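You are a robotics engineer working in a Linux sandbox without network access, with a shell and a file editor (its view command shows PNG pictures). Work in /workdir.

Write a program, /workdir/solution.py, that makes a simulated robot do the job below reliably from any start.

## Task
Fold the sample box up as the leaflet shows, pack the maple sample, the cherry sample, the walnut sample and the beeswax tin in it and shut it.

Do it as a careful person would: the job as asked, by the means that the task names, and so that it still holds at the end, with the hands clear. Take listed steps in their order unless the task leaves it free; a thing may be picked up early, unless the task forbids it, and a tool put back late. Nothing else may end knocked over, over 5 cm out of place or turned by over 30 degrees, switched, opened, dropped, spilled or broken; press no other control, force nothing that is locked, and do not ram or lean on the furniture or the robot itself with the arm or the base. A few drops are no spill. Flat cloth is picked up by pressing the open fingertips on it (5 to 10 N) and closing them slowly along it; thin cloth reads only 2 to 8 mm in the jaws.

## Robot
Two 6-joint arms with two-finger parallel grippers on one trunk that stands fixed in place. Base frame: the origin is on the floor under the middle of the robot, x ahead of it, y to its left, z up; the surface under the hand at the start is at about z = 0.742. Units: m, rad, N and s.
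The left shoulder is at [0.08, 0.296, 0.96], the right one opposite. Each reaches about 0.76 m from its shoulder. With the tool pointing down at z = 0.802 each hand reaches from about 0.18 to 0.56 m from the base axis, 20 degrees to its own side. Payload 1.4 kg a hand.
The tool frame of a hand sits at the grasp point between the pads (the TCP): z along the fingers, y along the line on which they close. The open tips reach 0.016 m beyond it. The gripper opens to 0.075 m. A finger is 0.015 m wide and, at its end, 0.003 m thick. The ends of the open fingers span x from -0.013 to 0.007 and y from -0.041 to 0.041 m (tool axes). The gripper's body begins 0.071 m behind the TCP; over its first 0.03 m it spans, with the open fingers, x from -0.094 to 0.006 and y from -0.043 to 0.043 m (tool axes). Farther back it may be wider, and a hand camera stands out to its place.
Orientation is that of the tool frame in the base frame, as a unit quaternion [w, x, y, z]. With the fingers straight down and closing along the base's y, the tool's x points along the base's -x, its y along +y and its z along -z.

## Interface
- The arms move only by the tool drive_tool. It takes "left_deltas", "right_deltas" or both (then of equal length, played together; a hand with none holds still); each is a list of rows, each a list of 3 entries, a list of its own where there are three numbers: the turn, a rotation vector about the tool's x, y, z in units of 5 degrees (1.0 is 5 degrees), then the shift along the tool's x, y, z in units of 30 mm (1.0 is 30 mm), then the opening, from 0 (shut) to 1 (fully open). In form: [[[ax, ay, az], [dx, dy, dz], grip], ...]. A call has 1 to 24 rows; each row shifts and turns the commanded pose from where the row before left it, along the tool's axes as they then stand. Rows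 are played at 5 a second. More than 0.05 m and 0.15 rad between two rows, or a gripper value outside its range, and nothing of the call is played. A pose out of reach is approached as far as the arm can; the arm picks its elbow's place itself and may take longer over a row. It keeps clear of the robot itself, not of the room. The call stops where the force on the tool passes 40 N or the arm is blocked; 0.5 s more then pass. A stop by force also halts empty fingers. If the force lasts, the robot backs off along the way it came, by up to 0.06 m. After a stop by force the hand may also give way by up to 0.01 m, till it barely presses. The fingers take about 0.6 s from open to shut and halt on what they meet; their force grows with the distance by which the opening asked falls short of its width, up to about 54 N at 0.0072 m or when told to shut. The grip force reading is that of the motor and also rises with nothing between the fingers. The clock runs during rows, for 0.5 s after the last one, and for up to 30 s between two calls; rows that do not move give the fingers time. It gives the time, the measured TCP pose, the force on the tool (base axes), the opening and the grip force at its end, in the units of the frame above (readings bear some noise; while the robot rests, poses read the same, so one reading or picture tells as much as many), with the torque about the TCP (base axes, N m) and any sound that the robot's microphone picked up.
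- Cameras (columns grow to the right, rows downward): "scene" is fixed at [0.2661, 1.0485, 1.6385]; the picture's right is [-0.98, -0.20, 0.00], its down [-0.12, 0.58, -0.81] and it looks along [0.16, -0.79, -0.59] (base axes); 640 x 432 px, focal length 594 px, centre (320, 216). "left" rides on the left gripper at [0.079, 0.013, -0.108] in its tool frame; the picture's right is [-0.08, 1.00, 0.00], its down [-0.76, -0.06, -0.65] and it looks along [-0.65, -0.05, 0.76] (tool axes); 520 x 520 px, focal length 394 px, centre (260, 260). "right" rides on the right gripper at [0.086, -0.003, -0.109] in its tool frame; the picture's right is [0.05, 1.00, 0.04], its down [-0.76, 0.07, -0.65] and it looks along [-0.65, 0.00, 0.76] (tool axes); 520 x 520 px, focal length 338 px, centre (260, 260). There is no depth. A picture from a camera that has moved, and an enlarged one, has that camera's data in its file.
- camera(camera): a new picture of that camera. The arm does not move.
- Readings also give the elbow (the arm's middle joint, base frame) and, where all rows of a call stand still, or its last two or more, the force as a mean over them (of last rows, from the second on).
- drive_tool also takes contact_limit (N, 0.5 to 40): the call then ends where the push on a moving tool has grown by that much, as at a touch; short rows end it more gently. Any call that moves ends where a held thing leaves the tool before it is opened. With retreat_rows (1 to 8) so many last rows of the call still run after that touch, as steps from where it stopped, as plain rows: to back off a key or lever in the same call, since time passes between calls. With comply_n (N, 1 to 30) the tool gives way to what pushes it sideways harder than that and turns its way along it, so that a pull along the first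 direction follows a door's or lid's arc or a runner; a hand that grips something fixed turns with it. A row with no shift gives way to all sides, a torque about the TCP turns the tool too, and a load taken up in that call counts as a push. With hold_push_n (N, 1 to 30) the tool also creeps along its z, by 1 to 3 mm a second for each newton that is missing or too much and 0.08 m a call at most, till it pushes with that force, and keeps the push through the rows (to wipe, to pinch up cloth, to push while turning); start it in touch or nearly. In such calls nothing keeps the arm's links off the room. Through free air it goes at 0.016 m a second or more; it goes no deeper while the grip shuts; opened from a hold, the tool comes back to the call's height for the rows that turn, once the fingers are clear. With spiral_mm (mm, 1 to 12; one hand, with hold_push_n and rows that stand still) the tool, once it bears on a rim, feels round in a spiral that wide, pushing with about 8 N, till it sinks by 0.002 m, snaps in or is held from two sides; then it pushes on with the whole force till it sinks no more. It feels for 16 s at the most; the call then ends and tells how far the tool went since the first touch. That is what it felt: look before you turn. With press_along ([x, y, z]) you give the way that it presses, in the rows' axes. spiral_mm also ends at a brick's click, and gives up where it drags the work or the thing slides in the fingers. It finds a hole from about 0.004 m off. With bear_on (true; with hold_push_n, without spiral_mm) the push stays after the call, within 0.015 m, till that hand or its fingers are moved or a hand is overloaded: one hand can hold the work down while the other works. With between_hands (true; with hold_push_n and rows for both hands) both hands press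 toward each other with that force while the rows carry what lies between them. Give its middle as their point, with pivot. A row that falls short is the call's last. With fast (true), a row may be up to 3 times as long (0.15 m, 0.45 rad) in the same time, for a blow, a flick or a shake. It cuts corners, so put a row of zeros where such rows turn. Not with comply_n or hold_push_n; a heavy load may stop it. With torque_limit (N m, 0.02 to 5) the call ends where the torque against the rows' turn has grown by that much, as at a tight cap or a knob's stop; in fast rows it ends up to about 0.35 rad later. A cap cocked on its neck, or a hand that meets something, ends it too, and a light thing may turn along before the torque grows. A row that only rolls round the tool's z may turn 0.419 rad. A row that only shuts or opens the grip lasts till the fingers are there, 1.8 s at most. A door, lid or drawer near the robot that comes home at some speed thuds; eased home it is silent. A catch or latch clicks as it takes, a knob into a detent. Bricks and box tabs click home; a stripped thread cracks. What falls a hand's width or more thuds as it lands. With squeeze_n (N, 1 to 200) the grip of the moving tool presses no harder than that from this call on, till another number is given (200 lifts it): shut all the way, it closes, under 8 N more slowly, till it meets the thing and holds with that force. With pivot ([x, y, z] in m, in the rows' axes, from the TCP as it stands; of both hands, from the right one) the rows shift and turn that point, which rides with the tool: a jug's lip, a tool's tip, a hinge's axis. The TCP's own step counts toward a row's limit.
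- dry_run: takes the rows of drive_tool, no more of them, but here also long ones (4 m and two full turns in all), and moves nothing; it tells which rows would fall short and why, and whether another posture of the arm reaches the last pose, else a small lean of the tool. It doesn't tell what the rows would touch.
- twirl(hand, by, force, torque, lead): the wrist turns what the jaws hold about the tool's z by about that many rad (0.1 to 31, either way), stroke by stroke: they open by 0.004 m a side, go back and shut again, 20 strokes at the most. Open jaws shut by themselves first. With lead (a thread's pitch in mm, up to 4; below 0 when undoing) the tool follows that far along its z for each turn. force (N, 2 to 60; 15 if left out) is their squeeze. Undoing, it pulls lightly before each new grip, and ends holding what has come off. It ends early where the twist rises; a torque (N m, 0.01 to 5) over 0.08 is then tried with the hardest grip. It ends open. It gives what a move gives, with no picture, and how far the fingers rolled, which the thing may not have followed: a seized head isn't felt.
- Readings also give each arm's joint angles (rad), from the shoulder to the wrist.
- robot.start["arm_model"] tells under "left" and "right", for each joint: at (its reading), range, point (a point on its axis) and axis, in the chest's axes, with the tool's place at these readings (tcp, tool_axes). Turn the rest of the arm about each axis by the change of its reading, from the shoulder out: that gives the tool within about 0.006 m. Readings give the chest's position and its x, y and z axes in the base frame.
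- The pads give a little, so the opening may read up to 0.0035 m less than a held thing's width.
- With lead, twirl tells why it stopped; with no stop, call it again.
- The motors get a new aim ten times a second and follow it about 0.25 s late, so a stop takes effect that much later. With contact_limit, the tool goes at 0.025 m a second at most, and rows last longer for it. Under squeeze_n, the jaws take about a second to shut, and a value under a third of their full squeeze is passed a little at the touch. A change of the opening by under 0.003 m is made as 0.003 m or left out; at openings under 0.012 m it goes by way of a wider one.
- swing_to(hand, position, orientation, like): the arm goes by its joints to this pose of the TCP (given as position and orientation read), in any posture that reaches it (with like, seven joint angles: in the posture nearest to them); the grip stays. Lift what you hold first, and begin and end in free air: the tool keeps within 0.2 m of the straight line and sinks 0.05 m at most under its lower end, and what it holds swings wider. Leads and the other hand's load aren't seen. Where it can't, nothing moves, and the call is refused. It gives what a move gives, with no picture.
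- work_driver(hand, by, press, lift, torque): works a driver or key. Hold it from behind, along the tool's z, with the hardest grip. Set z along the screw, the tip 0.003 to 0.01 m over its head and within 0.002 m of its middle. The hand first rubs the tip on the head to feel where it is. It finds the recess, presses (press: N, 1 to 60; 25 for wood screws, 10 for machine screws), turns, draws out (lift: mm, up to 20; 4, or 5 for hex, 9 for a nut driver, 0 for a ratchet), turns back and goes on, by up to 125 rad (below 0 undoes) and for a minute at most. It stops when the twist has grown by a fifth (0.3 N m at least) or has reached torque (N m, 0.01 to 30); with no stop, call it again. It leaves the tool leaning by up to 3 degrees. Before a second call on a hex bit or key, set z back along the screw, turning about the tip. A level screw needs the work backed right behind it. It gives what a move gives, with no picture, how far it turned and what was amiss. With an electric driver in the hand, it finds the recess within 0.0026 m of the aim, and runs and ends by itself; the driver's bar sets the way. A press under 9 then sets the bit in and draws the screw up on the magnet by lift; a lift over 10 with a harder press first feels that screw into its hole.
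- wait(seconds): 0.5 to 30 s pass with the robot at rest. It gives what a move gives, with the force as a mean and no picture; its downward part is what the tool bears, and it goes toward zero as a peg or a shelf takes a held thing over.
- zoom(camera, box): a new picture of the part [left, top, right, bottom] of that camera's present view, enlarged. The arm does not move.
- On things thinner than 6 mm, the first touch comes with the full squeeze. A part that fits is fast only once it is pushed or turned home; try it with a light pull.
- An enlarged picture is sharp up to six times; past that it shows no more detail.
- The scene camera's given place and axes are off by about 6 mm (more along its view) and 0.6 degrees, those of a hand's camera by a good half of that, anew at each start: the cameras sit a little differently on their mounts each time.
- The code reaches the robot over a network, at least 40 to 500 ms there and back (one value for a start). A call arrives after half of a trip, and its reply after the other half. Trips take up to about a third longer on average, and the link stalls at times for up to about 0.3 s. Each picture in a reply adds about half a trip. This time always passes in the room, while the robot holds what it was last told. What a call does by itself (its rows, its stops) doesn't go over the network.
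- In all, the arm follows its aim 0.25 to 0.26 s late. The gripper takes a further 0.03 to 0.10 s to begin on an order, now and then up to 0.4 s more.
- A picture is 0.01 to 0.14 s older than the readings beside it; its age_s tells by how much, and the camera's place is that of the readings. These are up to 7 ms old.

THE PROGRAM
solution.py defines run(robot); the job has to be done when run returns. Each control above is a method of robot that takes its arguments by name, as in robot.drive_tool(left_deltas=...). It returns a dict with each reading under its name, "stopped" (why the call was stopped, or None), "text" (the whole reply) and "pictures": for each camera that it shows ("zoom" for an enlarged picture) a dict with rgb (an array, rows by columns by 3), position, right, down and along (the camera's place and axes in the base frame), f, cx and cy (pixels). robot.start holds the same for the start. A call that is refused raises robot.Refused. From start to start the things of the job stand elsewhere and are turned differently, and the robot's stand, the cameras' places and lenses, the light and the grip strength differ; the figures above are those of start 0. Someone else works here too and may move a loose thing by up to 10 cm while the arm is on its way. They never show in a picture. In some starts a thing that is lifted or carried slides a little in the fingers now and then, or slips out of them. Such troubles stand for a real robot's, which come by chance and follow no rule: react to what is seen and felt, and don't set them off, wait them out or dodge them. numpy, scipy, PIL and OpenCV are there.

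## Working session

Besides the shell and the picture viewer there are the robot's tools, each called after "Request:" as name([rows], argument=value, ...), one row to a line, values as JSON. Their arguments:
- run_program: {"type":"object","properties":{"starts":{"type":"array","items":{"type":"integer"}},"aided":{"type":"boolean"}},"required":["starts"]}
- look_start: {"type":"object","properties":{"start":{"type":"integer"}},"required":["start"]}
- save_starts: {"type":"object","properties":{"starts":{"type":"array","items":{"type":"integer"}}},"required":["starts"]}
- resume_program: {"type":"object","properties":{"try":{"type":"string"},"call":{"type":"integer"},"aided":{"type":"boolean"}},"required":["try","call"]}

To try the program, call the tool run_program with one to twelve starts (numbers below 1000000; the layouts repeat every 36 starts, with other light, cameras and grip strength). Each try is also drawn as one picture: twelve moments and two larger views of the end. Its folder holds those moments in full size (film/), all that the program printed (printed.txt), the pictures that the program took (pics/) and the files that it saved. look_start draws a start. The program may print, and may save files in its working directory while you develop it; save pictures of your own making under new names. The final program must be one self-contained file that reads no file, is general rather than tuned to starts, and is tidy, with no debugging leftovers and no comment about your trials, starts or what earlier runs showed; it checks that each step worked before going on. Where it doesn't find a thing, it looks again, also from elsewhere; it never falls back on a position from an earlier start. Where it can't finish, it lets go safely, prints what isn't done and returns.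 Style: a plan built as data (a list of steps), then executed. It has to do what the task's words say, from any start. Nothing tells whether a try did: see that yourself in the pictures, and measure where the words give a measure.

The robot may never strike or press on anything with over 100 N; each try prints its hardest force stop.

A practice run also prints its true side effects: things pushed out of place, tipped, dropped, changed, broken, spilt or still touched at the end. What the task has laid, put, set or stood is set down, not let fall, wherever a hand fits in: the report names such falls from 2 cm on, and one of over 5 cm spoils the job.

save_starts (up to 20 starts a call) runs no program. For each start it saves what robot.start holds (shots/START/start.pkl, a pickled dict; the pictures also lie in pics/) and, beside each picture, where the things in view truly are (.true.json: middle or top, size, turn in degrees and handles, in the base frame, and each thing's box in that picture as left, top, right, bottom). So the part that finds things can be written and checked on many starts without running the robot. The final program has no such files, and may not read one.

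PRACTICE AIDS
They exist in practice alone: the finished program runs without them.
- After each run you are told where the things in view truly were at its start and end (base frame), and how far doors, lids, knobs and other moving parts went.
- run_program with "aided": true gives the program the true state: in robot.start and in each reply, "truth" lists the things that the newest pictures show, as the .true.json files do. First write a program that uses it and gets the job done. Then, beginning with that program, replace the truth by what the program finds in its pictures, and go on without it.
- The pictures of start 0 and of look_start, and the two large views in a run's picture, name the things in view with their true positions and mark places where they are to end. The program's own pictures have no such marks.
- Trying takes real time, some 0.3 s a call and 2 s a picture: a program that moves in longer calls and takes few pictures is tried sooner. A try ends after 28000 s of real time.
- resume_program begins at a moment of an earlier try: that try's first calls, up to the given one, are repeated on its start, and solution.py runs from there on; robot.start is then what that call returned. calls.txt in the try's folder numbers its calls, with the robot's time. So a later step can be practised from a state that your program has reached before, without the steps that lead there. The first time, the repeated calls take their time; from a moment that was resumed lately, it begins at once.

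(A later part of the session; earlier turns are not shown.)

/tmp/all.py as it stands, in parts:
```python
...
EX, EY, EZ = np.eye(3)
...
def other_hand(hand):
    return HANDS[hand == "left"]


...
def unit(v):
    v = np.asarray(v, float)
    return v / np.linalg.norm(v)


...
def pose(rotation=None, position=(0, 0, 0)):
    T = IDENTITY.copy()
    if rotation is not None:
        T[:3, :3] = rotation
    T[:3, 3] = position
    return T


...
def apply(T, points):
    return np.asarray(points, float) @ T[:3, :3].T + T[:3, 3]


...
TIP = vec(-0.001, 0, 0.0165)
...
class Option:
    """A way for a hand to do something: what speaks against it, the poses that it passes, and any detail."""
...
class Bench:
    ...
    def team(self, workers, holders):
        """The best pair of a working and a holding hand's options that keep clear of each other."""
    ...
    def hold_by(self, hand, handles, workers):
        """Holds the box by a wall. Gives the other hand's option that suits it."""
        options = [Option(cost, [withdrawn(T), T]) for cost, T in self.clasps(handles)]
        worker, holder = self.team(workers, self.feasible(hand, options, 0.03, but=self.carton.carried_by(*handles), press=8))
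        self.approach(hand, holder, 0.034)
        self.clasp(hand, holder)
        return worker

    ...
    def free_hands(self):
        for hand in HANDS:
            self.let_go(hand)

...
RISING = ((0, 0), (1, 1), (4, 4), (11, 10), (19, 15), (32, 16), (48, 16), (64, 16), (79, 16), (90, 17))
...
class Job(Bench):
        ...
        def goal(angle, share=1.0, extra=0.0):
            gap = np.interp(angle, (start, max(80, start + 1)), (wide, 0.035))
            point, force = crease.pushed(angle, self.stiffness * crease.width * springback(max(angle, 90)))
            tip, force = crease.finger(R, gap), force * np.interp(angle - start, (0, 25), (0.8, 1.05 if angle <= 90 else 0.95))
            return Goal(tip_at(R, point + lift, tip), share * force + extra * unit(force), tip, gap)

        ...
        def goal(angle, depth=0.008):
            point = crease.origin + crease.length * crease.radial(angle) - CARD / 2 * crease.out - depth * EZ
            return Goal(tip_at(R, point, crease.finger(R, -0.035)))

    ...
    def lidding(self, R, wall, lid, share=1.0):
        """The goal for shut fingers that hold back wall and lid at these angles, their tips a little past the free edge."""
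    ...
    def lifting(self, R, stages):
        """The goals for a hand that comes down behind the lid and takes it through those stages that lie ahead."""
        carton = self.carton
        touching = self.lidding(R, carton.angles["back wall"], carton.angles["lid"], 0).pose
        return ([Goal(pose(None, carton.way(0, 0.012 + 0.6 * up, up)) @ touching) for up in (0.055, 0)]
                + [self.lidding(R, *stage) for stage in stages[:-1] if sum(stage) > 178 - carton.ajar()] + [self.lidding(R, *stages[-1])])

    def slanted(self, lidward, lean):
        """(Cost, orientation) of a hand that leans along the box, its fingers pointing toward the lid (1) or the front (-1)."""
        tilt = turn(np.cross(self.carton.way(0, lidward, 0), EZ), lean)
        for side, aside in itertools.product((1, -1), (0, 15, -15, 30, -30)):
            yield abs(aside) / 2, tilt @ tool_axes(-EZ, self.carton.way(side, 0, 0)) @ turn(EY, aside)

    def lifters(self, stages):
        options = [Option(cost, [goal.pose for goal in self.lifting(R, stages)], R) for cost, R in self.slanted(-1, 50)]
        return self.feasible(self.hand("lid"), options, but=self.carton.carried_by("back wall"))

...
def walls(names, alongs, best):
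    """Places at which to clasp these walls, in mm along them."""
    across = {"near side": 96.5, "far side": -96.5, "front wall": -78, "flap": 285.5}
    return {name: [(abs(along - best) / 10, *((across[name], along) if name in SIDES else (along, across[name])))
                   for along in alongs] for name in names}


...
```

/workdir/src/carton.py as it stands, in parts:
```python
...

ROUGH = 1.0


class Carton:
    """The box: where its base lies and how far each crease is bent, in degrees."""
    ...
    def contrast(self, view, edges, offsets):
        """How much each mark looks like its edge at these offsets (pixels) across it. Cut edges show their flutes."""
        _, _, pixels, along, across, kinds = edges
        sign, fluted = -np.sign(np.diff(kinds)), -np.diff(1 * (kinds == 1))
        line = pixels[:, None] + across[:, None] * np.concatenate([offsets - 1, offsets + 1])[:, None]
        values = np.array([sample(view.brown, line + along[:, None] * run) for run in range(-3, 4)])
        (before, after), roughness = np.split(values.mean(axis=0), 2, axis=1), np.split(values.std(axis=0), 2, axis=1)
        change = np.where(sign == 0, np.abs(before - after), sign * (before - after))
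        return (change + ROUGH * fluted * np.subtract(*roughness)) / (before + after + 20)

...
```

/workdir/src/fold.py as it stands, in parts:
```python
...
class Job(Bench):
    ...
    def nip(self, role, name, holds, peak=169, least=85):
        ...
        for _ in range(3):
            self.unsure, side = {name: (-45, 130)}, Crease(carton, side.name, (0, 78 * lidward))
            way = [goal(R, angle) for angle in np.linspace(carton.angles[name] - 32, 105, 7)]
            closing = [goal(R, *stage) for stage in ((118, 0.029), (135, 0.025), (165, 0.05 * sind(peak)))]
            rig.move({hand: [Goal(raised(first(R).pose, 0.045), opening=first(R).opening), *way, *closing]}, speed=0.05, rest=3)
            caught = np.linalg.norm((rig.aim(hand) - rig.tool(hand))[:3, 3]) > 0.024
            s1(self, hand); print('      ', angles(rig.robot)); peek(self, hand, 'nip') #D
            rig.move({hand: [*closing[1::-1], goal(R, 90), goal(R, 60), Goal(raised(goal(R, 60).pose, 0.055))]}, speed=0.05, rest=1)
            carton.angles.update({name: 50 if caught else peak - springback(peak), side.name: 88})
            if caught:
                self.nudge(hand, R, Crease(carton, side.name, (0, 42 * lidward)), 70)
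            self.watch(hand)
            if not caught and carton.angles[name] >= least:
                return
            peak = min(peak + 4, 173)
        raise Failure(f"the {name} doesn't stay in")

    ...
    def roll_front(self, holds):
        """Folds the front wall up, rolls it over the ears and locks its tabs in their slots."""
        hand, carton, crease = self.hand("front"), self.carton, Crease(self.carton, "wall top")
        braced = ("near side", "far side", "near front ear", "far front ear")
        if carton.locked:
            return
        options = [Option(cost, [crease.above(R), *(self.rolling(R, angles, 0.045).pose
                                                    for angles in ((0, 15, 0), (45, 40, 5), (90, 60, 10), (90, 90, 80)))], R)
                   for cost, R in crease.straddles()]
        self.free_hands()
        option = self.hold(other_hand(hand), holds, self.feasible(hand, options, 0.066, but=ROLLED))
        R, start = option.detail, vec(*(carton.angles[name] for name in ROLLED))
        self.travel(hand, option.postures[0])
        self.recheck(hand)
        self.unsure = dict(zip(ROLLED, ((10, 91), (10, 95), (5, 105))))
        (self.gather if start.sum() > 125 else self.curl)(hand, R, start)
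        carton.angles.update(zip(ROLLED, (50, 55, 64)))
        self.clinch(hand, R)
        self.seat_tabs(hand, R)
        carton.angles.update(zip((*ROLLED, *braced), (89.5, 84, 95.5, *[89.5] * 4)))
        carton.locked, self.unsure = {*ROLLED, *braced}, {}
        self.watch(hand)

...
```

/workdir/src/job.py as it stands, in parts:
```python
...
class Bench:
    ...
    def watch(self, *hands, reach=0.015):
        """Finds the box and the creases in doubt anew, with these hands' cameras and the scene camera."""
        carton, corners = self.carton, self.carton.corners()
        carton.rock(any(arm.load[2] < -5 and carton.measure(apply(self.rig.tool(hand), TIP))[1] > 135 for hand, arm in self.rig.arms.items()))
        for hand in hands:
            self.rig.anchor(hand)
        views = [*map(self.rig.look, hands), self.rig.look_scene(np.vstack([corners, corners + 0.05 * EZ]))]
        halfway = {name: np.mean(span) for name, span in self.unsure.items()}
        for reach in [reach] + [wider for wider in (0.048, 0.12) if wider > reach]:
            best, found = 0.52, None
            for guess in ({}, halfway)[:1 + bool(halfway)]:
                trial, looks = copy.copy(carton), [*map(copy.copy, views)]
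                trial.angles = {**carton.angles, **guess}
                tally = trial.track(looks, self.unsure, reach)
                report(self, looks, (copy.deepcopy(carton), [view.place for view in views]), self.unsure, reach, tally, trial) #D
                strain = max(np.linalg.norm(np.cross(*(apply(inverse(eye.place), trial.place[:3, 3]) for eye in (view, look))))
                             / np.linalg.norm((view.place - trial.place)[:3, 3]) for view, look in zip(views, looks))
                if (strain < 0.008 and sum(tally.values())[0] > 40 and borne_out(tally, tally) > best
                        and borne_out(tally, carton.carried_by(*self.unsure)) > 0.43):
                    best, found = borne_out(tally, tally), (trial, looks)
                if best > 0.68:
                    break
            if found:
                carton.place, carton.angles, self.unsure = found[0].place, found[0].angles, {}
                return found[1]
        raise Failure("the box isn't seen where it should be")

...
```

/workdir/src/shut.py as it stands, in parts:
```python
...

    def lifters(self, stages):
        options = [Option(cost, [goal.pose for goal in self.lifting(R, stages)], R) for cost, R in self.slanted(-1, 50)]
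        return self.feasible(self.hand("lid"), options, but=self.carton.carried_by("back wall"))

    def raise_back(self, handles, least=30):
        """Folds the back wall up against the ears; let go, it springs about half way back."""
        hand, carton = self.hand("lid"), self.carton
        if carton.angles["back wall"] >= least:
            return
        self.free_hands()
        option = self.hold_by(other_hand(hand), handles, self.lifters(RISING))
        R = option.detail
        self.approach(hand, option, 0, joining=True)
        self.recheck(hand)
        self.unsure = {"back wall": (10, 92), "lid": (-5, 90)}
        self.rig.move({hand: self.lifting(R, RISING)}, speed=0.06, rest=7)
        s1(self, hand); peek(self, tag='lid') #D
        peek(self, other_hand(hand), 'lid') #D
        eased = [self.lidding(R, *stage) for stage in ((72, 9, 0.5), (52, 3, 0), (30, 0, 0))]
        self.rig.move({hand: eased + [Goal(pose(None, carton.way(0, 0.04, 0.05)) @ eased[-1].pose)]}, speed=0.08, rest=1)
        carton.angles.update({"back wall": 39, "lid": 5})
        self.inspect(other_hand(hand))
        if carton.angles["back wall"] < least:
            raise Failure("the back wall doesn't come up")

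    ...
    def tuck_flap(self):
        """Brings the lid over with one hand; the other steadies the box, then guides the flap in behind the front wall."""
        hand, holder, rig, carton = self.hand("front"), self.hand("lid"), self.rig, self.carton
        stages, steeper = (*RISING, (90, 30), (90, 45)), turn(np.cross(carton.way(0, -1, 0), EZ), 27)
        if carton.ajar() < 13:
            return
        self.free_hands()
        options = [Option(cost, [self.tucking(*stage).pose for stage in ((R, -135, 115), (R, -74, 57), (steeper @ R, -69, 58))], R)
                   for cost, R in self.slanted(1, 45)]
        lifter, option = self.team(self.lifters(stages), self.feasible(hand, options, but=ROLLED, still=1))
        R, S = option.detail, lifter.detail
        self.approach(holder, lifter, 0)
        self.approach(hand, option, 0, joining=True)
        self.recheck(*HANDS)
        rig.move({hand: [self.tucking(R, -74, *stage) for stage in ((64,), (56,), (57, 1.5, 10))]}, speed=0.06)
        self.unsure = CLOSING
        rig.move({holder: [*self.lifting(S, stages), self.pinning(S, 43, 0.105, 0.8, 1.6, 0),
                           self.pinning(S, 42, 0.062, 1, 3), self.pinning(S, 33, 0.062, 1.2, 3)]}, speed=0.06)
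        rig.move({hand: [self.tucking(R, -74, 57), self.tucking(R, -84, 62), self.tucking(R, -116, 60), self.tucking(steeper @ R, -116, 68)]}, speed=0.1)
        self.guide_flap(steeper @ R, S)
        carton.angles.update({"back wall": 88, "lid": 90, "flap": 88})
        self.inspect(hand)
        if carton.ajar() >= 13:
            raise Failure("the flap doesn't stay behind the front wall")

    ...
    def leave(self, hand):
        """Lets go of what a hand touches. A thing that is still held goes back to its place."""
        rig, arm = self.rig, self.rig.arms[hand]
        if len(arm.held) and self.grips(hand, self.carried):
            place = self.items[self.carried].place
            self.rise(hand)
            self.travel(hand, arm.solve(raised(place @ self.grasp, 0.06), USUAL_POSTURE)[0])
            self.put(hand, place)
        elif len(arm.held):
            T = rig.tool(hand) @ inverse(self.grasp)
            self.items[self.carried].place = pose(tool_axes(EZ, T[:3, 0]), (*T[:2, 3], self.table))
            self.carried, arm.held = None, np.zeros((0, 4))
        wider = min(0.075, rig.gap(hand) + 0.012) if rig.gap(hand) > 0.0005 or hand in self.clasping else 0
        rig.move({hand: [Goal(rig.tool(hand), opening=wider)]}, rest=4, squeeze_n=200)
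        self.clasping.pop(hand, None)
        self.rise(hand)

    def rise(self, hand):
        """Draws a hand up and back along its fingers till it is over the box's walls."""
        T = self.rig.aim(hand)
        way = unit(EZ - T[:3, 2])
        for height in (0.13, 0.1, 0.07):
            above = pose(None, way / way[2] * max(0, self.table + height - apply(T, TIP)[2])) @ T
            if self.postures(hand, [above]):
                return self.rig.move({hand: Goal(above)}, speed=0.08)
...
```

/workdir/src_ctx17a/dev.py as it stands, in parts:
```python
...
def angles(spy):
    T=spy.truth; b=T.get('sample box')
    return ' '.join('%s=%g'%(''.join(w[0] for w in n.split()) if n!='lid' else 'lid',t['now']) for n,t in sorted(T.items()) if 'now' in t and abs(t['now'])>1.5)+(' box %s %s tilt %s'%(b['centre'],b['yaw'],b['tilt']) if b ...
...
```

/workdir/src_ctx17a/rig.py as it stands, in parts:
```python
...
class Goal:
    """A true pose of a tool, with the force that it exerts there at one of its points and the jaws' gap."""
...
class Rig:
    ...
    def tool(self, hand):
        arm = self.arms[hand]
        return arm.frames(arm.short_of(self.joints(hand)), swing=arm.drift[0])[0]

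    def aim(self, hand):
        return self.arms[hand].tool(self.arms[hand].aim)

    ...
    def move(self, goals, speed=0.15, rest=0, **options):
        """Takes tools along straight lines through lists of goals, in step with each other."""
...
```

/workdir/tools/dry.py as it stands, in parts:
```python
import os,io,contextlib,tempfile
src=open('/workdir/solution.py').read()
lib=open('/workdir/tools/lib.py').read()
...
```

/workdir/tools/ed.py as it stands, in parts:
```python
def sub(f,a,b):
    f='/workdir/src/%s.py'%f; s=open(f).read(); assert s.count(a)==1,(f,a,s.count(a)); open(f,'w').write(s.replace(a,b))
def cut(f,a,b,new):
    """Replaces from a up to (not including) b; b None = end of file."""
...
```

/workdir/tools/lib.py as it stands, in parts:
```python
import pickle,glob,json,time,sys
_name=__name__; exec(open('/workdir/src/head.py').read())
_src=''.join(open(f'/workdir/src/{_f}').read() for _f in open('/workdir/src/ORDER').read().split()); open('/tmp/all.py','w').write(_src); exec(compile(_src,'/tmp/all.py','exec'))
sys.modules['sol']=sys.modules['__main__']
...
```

View /tmp/m.png

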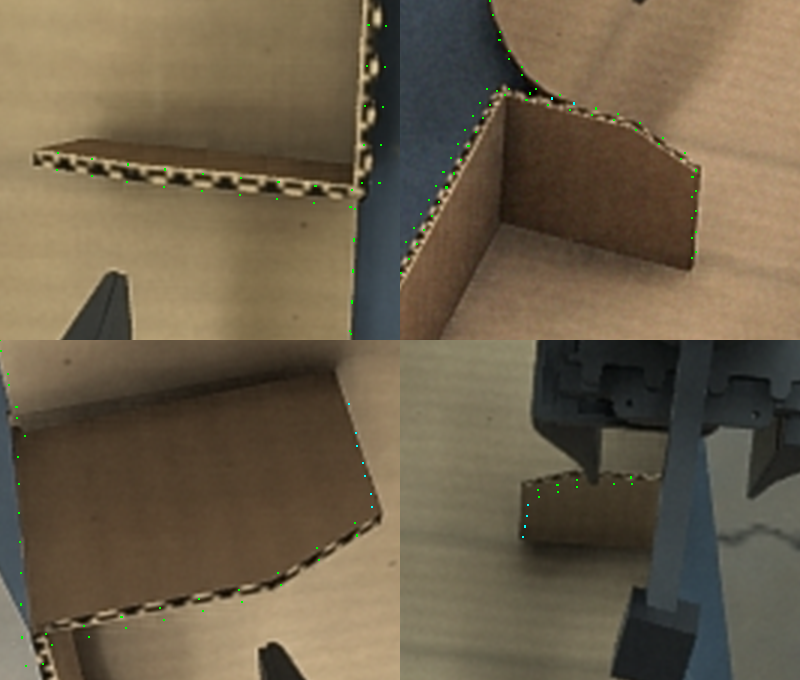

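```bash
cd /workdir && cat > /tmp/e.py <<'E'
exec(open('/workdir/tools/ed.py').read())
sub('carton','''ROUGH = 1.0


''','')
sub('carton','ROUGH * fluted','fluted')
sub('fold','''side.name: 88})''','''side.name: 90.5 if carton.locked else 89})''')
sub('fold','''(89.5, 84, 95.5, *[89.5] * 4)''','''(89.5, 83, 96.5, *[90] * 4)''')
sub('job','''if (strain < 0.008 and sum''','''if (strain < 0.007 + 0.04 * reach and sum''')
sub('job','''if best > 0.68:''','''if best > 0.75:''')
sub('shut','''    def lifters(self, stages):
        options = [Option(cost, [goal.pose for goal in self.lifting(R, stages)], R) for cost, R in self.slanted(-1, 50)]
''','''    def lifters(self, way):
        options = [Option(cost, [goal.pose for goal in way(R)], R) for cost, R in self.slanted(-1, 50)]
''')
sub('shut','''        if carton.angles["back wall"] >= least:
            return
        self.free_hands()
        option = self.hold_by(other_hand(hand), handles, self.lifters(RISING))''','''        if carton.angles["back wall"] >= least:
            return

        def easing(R):
            goals = [self.lidding(R, *stage) for stage in ((72, 9, 0.5), (52, 3, 0), (30, 0, 0))]
            return goals + [Goal(pose(None, carton.way(0, 0.04, 0.05)) @ goals[-1].pose)]

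        self.free_hands()
        option = self.hold_by(other_hand(hand), handles, self.lifters(lambda R: self.lifting(R, RISING) + easing(R)))''')
cut('shut','''        eased = [self.lidding''','''        carton.angles.update({"back wall": 39''','''        self.rig.move({hand: easing(R)}, speed=0.08, rest=1)
''')
sub('shut','''self.team(self.lifters(stages), self.feasible''','''self.team(self.lifters(lambda R: self.lifting(R, stages)), self.feasible''')
sub('shut','''        rig.move({hand: [Goal(rig.tool(hand), opening=wider)]}, rest=4, squeeze_n=200)
        self.clasping.pop(hand, None)
        self.rise(hand)

    def rise(self, hand):
        """Draws a hand up and back along its fingers till it is over the box's walls."""
        T = self.rig.aim(hand)
        way = unit(EZ - T[:3, 2])
        for height in (0.13, 0.1, 0.07):
            above = pose(None, way / way[2] * max(0, self.table + height - apply(T, TIP)[2])) @ T
''','''        pushing = arm.load.any()
        rig.move({hand: [Goal(rig.tool(hand), opening=wider)]}, rest=4, squeeze_n=200)
        self.clasping.pop(hand, None)
        self.rise(hand, 0.06 * pushing)

    def rise(self, hand, least=0.0):
        """Draws a hand up and back along its fingers till it is over the box's walls."""
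        T = self.rig.aim(hand)
        way, height = unit(EZ - T[:3, 2]), max(least, self.table + 0.13 - apply(T, TIP)[2])
        for share in (1, 0.75, 0.5):
            above = pose(None, way / way[2] * share * height) @ T
''')
E
python3 /tmp/e.py; cat src/rig.py; timeout 300 python3 tools/allplans.py "['126_start57/m3.0','126_start65/m3.0','126_start36/m3.0']" "[0]" 4 "'raise_back|tuck'" 2>&1 | tail -4
```

```text
# ---------------------------------------------------------------- the robot

class Failure(Exception):
    """A step can't be done."""


class Halt(Failure):
    """The robot has ended a move early."""


def tool_axes(along, x_hint):
    """Orientation with the fingers along a direction and the camera's side toward another."""
    z = unit(along)
    x = unit(np.asarray(x_hint, float) - z * (z @ x_hint))
    return np.column_stack([x, np.cross(z, x), z])


class Goal:
    """A true pose of a tool, with the force that it exerts there at one of its points and the jaws' gap."""

    def __init__(self, place, force=(0, 0, 0), point=(0, 0, 0), opening=None, rows=1):
        self.pose, self.point, self.opening, self.rows = place, point, opening, rows
        self.load = np.concatenate([force, np.cross(place[:3, :3] @ point, force)])


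class Rig:
    """Moves the arms to true poses and takes pictures from true places."""

    clicks = 0

    def __init__(self, robot):
        self.robot = robot
        self.reply = robot.start
        self.arms = {hand: Arm(robot.start, hand) for hand in HANDS}
        self.scene = View(robot.start["pictures"]["scene"], "scene")
        self.tints = dict.fromkeys(("scene", *HANDS), USUAL_TINT)

    def joints(self, hand):
        """The motor angles, sharpened by the finer reading of the tool's position."""
        q = read_joints(self.reply, hand)
        T, J = self.arms[hand].chain.jacobian(q)
        return q + np.linalg.pinv(J[:3], 0.05) @ (self.reply[hand + "_position"] - T[:3, 3])

    def tool(self, hand):
        arm = self.arms[hand]
        return arm.frames(arm.short_of(self.joints(hand)), swing=arm.drift[0])[0]

    def aim(self, hand):
        return self.arms[hand].tool(self.arms[hand].aim)

    def gap(self, hand):
        return self.reply[hand + "_finger_gap"]

    def balls(self, hand):
        return arm_balls(self.arms[hand], self.joints(hand), self.gap(hand))

    def push(self, hand, point):
        """The force that a point of the tool exerts, from how far the joints trail their command."""
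        arm, q = self.arms[hand], self.joints(hand)
        T, points, axes = arm.chain.frames(q)
        torques = STIFFNESS * (arm.chain.solve(arm.sent, q)[0] - q - arm.drift * DEAD_BAND)
        levers = np.cross(axes, apply(T, point) - points)
        return np.linalg.lstsq(levers / FRICTION[:, None], torques / FRICTION, rcond=None)[0]

    def cut_short(self, hand):
        """Whether the motors' effort shows that the robot has dropped the command that was sent."""
        arm, q = self.arms[hand], self.joints(hand)
        T, J = arm.chain.jacobian(q)
        if np.linalg.norm(arm.sent[:3, 3] - T[:3, 3]) < (0.012 if arm.load.any() else 0.035):
            return False
        felt = -J.T @ np.concatenate([self.reply[hand + "_force"], self.reply[hand + "_wrist_torque"]])
        missing = STIFFNESS * (arm.chain.solve(arm.sent, q)[0] - q) - felt
        weights = np.linalg.inv(J.T * np.repeat((1.5, 0.05), 3) ** 2 @ J + np.diag(FRICTION ** 2))
        return missing @ weights @ missing > felt @ weights @ felt + 40

    def play(self, paths, tries=3, **options):
        """Plays lists of (motor angles, load, opening), aiming beyond them by what the joints give under the load."""
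        rows = {hand: [] for hand in paths}
        for k in range(max(map(len, paths.values()))):
            ahead, parts = {}, 1
            for hand, path in paths.items():
                arm = self.arms[hand]
                q, arm.load, arm.grip = path[min(k, len(path) - 1)]
                arm.drift, arm.aim = np.clip(arm.drift + (q - arm.aim) / 0.006, -1, 1), q
                ahead[hand] = arm.chain.forward(arm.beyond(q, arm.load) + arm.drift * DEAD_BAND)
                shift, angle = np.linalg.norm(difference(arm.sent, ahead[hand]).reshape(2, 3), axis=1)
                parts = max(parts, 1 + int(shift / 0.0499), 1 + int(angle / 0.1499))
            for hand, T in ahead.items():
                arm = self.arms[hand]
                for left in range(parts, 0, -1):
                    step = inverse(arm.sent) @ blend(arm.sent, T, 1 / left)
                    arm.sent = T if left == 1 else arm.sent @ step
                    rows[hand].append(([np.round(rotvec_of(step[:3, :3]) / np.radians(5), 6).tolist(),
                                        np.round(step[:3, 3] / 0.03, 6).tolist(), float(arm.grip)], arm.sent, k))
        for first in range(0, len(rows[hand]), 24):
            for hand in rows:
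                options[hand + "_deltas"], sent, steps = map(list, zip(*rows[hand][first:first + 24]))
                self.arms[hand].sent = sent[-1]
            before = {hand: self.joints(hand) for hand in HANDS if hand not in paths}
            try:
                self.reply = self.robot.drive_tool(**options)
            except self.robot.Refused:
                for hand in paths:
                    self.arms[hand].restart(self.joints(hand))
                raise Halt("a move was refused")
            self.clicks += self.reply["text"].count("click")
            if self.reply["stopped"] or "out of reach" in self.reply["text"] or any(map(self.cut_short, HANDS)):
                break
        else:
            return
        reason = self.reply["stopped"] or "".join(re.findall("out of reach.*", self.reply["text"])) or "the held thing left the tool"
        row = np.clip(int((re.findall(r"row (\d+)", reason) or [24])[0]), 1, len(steps)) - 1
        paths = {hand: path[min(steps[row], len(path) - 1):] for hand, path in paths.items()}
        for hand, path in paths.items():
            arm = self.arms[hand]
            (arm.aim, arm.load, arm.grip), arm.sent, arm.adrift = path[0], rows[hand][first + row][1], True
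        if "out of reach" in reason:
            raise Halt("an arm has fallen short of its way")
        self.resume(before)
        card_slipped = "held thing" in reason and not any(len(arm.held) for arm in self.arms.values())
        jolted = "force" in reason and all(np.linalg.norm((self.arms[hand].tool(path[0][0]) - self.tool(hand))[:3, 3]) < 0.012
                                           for hand, path in paths.items())
        if not (tries and (card_slipped or jolted)):
            raise Halt("an arm was stopped on its way")
        self.play(paths, tries - 1, **options)

    def resume(self, resting):
        """Takes up the commands after a stop, which drops them for both hands, so that a resting hand presses again."""
        self.reply, presses = self.robot.wait(seconds=1.0), {}
        for hand, arm in self.arms.items():
            if hand in resting and arm.load.any():
                presses[hand] = [(arm.aim, share * arm.load, arm.grip) for share in (0.3, 0.6, 0.8, 0.95)]
            arm.restart(resting.get(hand, self.joints(hand)))
        if presses:
            self.play(presses)

    def anchor(self, hand):
        """Makes a command that is only roughly known exact again. The hand has to be in free air."""
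        arm = self.arms[hand]
        if arm.adrift and not arm.load.any():
            try:
                self.reply = self.robot.swing_to(
                    hand=hand, position=arm.sent[:3, 3].tolist(), like=self.reply[hand + "_joint angles"],
                    orientation=np.roll(Rotation.from_matrix(arm.sent[:3, :3]).as_quat(), 1).tolist())
                arm.adrift = bool(self.reply["stopped"])
            except self.robot.Refused:
                pass
            if arm.adrift:
                arm.restart(self.joints(hand))

    def move(self, goals, speed=0.15, rest=0, **options):
        """Takes tools along straight lines through lists of goals, in step with each other."""
        goals = {hand: way if isinstance(way, list) else [way] for hand, way in goals.items()}
        paths = {hand: [(self.arms[hand].aim, self.arms[hand].load, self.arms[hand].grip)] for hand in goals}
        now = {hand: self.aim(hand) for hand in goals}
        for k in range(max(map(len, goals.values()))):
            ahead = {hand: way[k] for hand, way in goals.items() if k < len(way) and way[k] is not None}
            count = 1
            for hand, goal in ahead.items():
                step = difference(now[hand], goal.pose)
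                count = max(count, goal.rows, int(np.ceil(max(
                    np.linalg.norm(step[:3]) / min(0.04, speed / 5), np.linalg.norm(step[3:]) / min(0.11, speed * 2),
                    np.linalg.norm(goal.load[:3] - paths[hand][-1][1][:3]) / 3))))
            for hand, path in paths.items():
                q, load, grip = path[-1]
                for share in np.arange(1, count + 1) / count:
                    if hand not in ahead:
                        path.append(path[-1])
                        continue
                    goal = ahead[hand]
                    q, miss = self.arms[hand].solve(blend(now[hand], goal.pose, share), q)
                    if miss > 0.004:
                        raise Failure(f"the {hand} hand can't reach its way")
                    opening = grip if goal.opening is None else grip + (np.clip(goal.opening / 0.075, 0, 1) - grip) * share
                    path.append((q, load + (goal.load - load) * share, opening))
            now.update({hand: goal.pose for hand, goal in ahead.items()})
        self.play({hand: path[1:] + [path[-1]] * rest for hand, path in paths.items()}, **options)

    def swing(self, hand, stops):
        """Takes an arm through a list of motor angles."""
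        arm, path = self.arms[hand], []
        fine = [a + (b - a) * share for a, b in zip([arm.aim] + stops, stops)
                for share in np.linspace(0, 1, 2 + int(np.abs(b - a).max() / 0.012))[1:]]
        T, q, previous = arm.sent, arm.aim, arm.aim
        for ahead in fine:
            step = difference(T, arm.chain.forward(ahead))
            if np.linalg.norm(step[:3]) > 0.046 or np.linalg.norm(step[3:]) > 0.14 or np.abs(ahead - q).max() > 0.17:
                path.append(previous)
                T, q = arm.chain.forward(previous), previous
            previous = ahead
        self.play({hand: [(q, np.zeros(6), arm.grip) for q in path + [stops[-1]] * 3]})

    def look(self, hand):
        arm = self.arms[hand]
        picture = self.robot.camera(camera=hand)["pictures"][hand]
        view = View(picture, hand, self.tool(hand) @ arm.camera_on_tool(), self.tints[hand])
        view.joints, view.swing, view.gap = self.joints(hand), arm.drift[0], self.gap(hand)
        view.hide_solids(gripper_solids(view.gap), 6, arm.camera_on_tool())
        view.hide(self.balls(other_hand(hand)))
        view.hide(np.column_stack([apply(self.tool(hand), arm.held[:, :3]), arm.held[:, 3] + 0.003]))
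        return view

    def look_scene(self, points):
        """An enlarged picture of the part of the scene that holds these points."""
        pixels = self.scene.pixels(points)
        low = np.clip(pixels.min(axis=0) - 8, 0, self.scene.size - 60)
        high = np.clip(pixels.max(axis=0) + 8, low + 60, self.scene.size)
        reply = self.robot.zoom(camera="scene", box=[int(v) for v in (*low, *high)])
        view = View(reply["pictures"]["zoom"], "scene", self.scene.place, self.tints["scene"])
        view.hide(np.vstack([self.balls(hand) for hand in HANDS]))
        return view


FINGER_MARK = vec(0.0048, 0, 0.0165) + 0.003 * vec(-0.84, 0, -0.54)
JOINT_SCATTER = np.radians([0.06, 0.04, 0.04, 0.07, 0.1, 0.12])


class Survey:
    """Sightings of the flat blank and the fingertips, and the arms' and cameras' errors that explain them."""

    def __init__(self, rig, blank):
        self.rig = rig
        self.blanks = [blank]
        self.sightings = []
        self.fingertips = {}
        self.scene_error = np.zeros(6)

    def add(self, view, found):
        seen, covariance = found
        covariance = covariance + np.diag(vec(2, 2, 2, 8, 8, 4) * 1e-4) ** 2
        if view.camera in HANDS:
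            _, points, axes = self.rig.arms[view.camera].frames(view.joints)
            R = self.blanks[-1][:3, :3]
            J = np.vstack([(np.cross(axes, self.blanks[-1][:3, 3] - points) @ R).T, (axes @ R).T]) * JOINT_SCATTER
            covariance = covariance + J @ J.T
        self.sightings.append((view.without_picture(), len(self.blanks) - 1, seen, np.linalg.inv(np.linalg.cholesky(covariance))))

    def place_of(self, view, errors=None):
        """Where a picture was truly taken from."""
        if view.camera == "scene":
            return nudged(view.given, self.scene_error if errors is None else errors)
        arm = self.rig.arms[view.camera]
        return arm.frames(view.joints, errors, view.swing)[0] @ arm.camera_on_tool(errors)

    def misses(self, camera, errors, blanks):
        if camera == "scene":
            out = [errors / vec(0.006, 0.006, 0.012, 0.01, 0.01, 0.01)]
        else:
            arm = self.rig.arms[camera]
            out = [(errors - ERROR_USUAL) / ERROR_SPREAD]
            if camera in self.fingertips:
                view, travel, tips = self.fingertips[camera]
                marks = view.pixels(FINGER_MARK + np.outer([-0.5, 0.5], EY) * travel, arm.camera_on_tool(errors))
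                thickness = (tips[3] - tips[2]) / 2
                out.append((marks - [tips[0] + thickness, tips[1] - thickness]).ravel() / 0.4)
        for view, stage, seen, weights in self.sightings:
            if view.camera == camera:
                out.append(weights @ difference(np.eye(4), inverse(blanks[stage]) @ self.place_of(view, errors) @ seen))
        return np.concatenate(out)

    def solve(self):
        """Gauss-Newton over the blank's place and the errors of both arms and the scene camera."""
        def moved(step):
            return [nudged(blank, vec(u, v, step[0], 0, 0, angle))
                    for blank, (u, v, angle) in zip(self.blanks, step[1:ends[0]].reshape(-1, 3))]
        errors = {"scene": self.scene_error, **{hand: arm.errors for hand, arm in self.rig.arms.items()}}
        ends = np.cumsum([1 + 3 * len(self.blanks)] + [len(e) for e in errors.values()])
        for _ in range(3):
            rows, values = [], []
            for (camera, e), first, last in zip(errors.items(), ends, ends[1:]):
                value = self.misses(camera, e, self.blanks)
                J = np.zeros((len(value), ends[-1]))
                J[:, :ends[0]] = np.array([self.misses(camera, e, moved(d)) - value for d in 1e-6 * np.eye(ends[0])]).T
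                J[:, first:last] = np.array([self.misses(camera, e + d, self.blanks) - value
                                             for d in 1e-6 * np.eye(len(e))]).T
                trust = (1 + (value / 4) ** 2) ** -0.5
                rows.append(J * 1e6 * trust[:, None])
                values.append(value * trust)
            step = -np.linalg.lstsq(np.vstack(rows), np.concatenate(values), rcond=None)[0]
            self.blanks = moved(step)
            for e, first, last in zip(errors.values(), ends, ends[1:]):
                e += step[first:last]
            if np.abs(step).max() < 2e-3:
                break
        self.rig.scene.place = nudged(self.rig.scene.given, self.scene_error)
raise_back             41 | 26 | 11  tmax 0
tuck_flap              2 | 0 | 8  tmax 0
[('57', np.float32(0.25)), ('65', np.float32(0.33)), ('36', np.float32(0.34))]
```

```bash
cd /workdir && head -30 src/kin.py; cat > final <<'E'
#!/usr/bin/env python3
# builds the clean program: ./final [path]
import sys,ast,re
src=''.join(open('/workdir/src/'+f).read() for f in open('/workdir/src/ORDER').read().split())
s='\n'.join(l for l in src.split('\n') if not l.rstrip().endswith('#D')).lstrip('\n')
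s=re.sub(r'\n{4,}','\n\n\n',s); tree=ast.parse(s)
open(sys.argv[1] if len(sys.argv)>1 else '/workdir/solution.py','w').write(s)
names=[n.name for n in ast.walk(tree) if isinstance(n,(ast.FunctionDef,ast.ClassDef))]+[t.id for n in tree.body if isinstance(n,ast.Assign) for x in n.targets for t in ast.walk(x) if isinstance(t,ast.Name)]+[(a.asname or a.name) for n in tree.body if isinstance(n,(ast.Import,ast.ImportFrom)) for a in n.names]
print(s.count('\n'),'lines; longest',max(map(len,s.split('\n'))),'unused',[n for n in set(names) if len(re.findall(r'\b%s\b'%n,s))<2])
import builtins,symtable
def walk(t):
    for y in t.get_symbols():
        if y.is_global() and y.is_referenced() and y.get_name() not in names and not hasattr(builtins,y.get_name()): print('UNDEFINED',y.get_name(),'in',t.get_name())
        if t.get_type()=='function' and y.is_local() and not y.is_referenced() and y.get_name() not in('_','self') and not any(y.get_name() in frees(c) for c in t.get_children()): print('unused local',y.get_name(),'in',t.get_name())
    for c in t.get_children(): walk(c)
def frees(t): return {y.get_name() for y in t.get_symbols() if y.is_free()}|{n for c in t.get_children() for n in frees(c)}
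walk(symtable.symtable(s,'s','exec'))
E
chmod +x final; ./final /tmp/clean.py; ./mk full
```

```text
import contextlib
import copy
import heapq
import itertools
import math
import re

import numpy as np
import cv2
from scipy.optimize import least_squares
from scipy.spatial.distance import cdist
from scipy.spatial.transform import Rotation

# ---------------------------------------------------------------- geometry

HANDS = ("left", "right")
JOINTS = [0, 1, 3, 4, 5, 6]
EX, EY, EZ = np.eye(3)
IDENTITY = np.eye(4)


def other_hand(hand):
    return HANDS[hand == "left"]


def vec(*values):
    return np.array(values, float)


def unit(v):
2776 lines; longest 166 unused ['__lt__', 'on_level']
unused local end in gripper_solids
unused local middle in gripper_solids
unused local root in gripper_solids
unused local z in slab
unused local y_from in slab
unused local y_to in slab
unused local side in find_fingertips
unused local .0 in genexpr
unused local .0 in genexpr
unused local .0 in genexpr
unused local .0 in genexpr
unused local rest in move
unused local k in move
unused local half in hand_balls
unused local rod in hand_balls
unused local .0 in genexpr
unused local .0 in genexpr
unused local .0 in genexpr
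unused local .0 in genexpr
unused local width in climbed
unused local .0 in genexpr
unused local .0 in genexpr
unused local .0 in genexpr
unused local .0 in genexpr
unused local share in __init__
unused local .0 in genexpr
unused local frames in solids
unused local but in blocks
unused local frames in blocks
unused local .0 in genexpr
unused local .0 in genexpr
unused local view in contrast
unused local along in contrast
unused local line in contrast
unused local .0 in genexpr
unused local .0 in genexpr
unused local .0 in genexpr
unused local .0 in genexpr
unused local unsure in refine
unused local k in refine
unused local other in refine
unused local .0 in genexpr
unused local .0 in genexpr
unused local .0 in genexpr
unused local .0 in genexpr
unused local .0 in genexpr
unused local .0 in genexpr
unused local R in hold
unused local .0 in genexpr
unused local .0 in genexpr
unused local .0 in genexpr
unused local around in find_blank
unused local .0 in genexpr
unused local .0 in genexpr
unused local .0 in genexpr
unused local height in sight_fingertips
unused local sight in sight_fingertips
unused local .0 in genexpr
unused local .0 in genexpr
unused local kind in genexpr
unused local .0 in genexpr
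unused local .0 in genexpr
unused local middle in slide
unused local nearer in slide
unused local lidward in slide
unused local points in slide
unused local R in slide
unused local pull in slide
unused local motion in haul
unused local tighter in prise
unused local .0 in genexpr
unused local .0 in genexpr
unused local .0 in genexpr
unused local lifted in hoist
unused local T in hoist
unused local cost in fold
unused local overhang in nip
unused local .0 in genexpr
unused local .0 in genexpr
unused local R in gather
unused local .0 in genexpr
unused local .0 in genexpr
unused local .0 in genexpr
unused local .0 in genexpr
unused local R in draw_closer
unused local .0 in genexpr
unused local .0 in genexpr
unused local .0 in genexpr
unused local .0 in genexpr
unused local nearer in close_ranks
unused local first in close_ranks
unused local R in close_ranks
unused local .0 in genexpr
unused local touching in lifting
unused local way in lifters
unused local R in easing
unused local share in goal
unused local .0 in genexpr
unused local .0 in genexpr
unused local R in press_lid
unused local lidwards in spots
unused local best in spots
unused local per_cm in spots
unused local alongs in walls
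unused local best in walls
unused local across in walls
unused local .0 in genexpr
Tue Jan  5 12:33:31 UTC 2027
```

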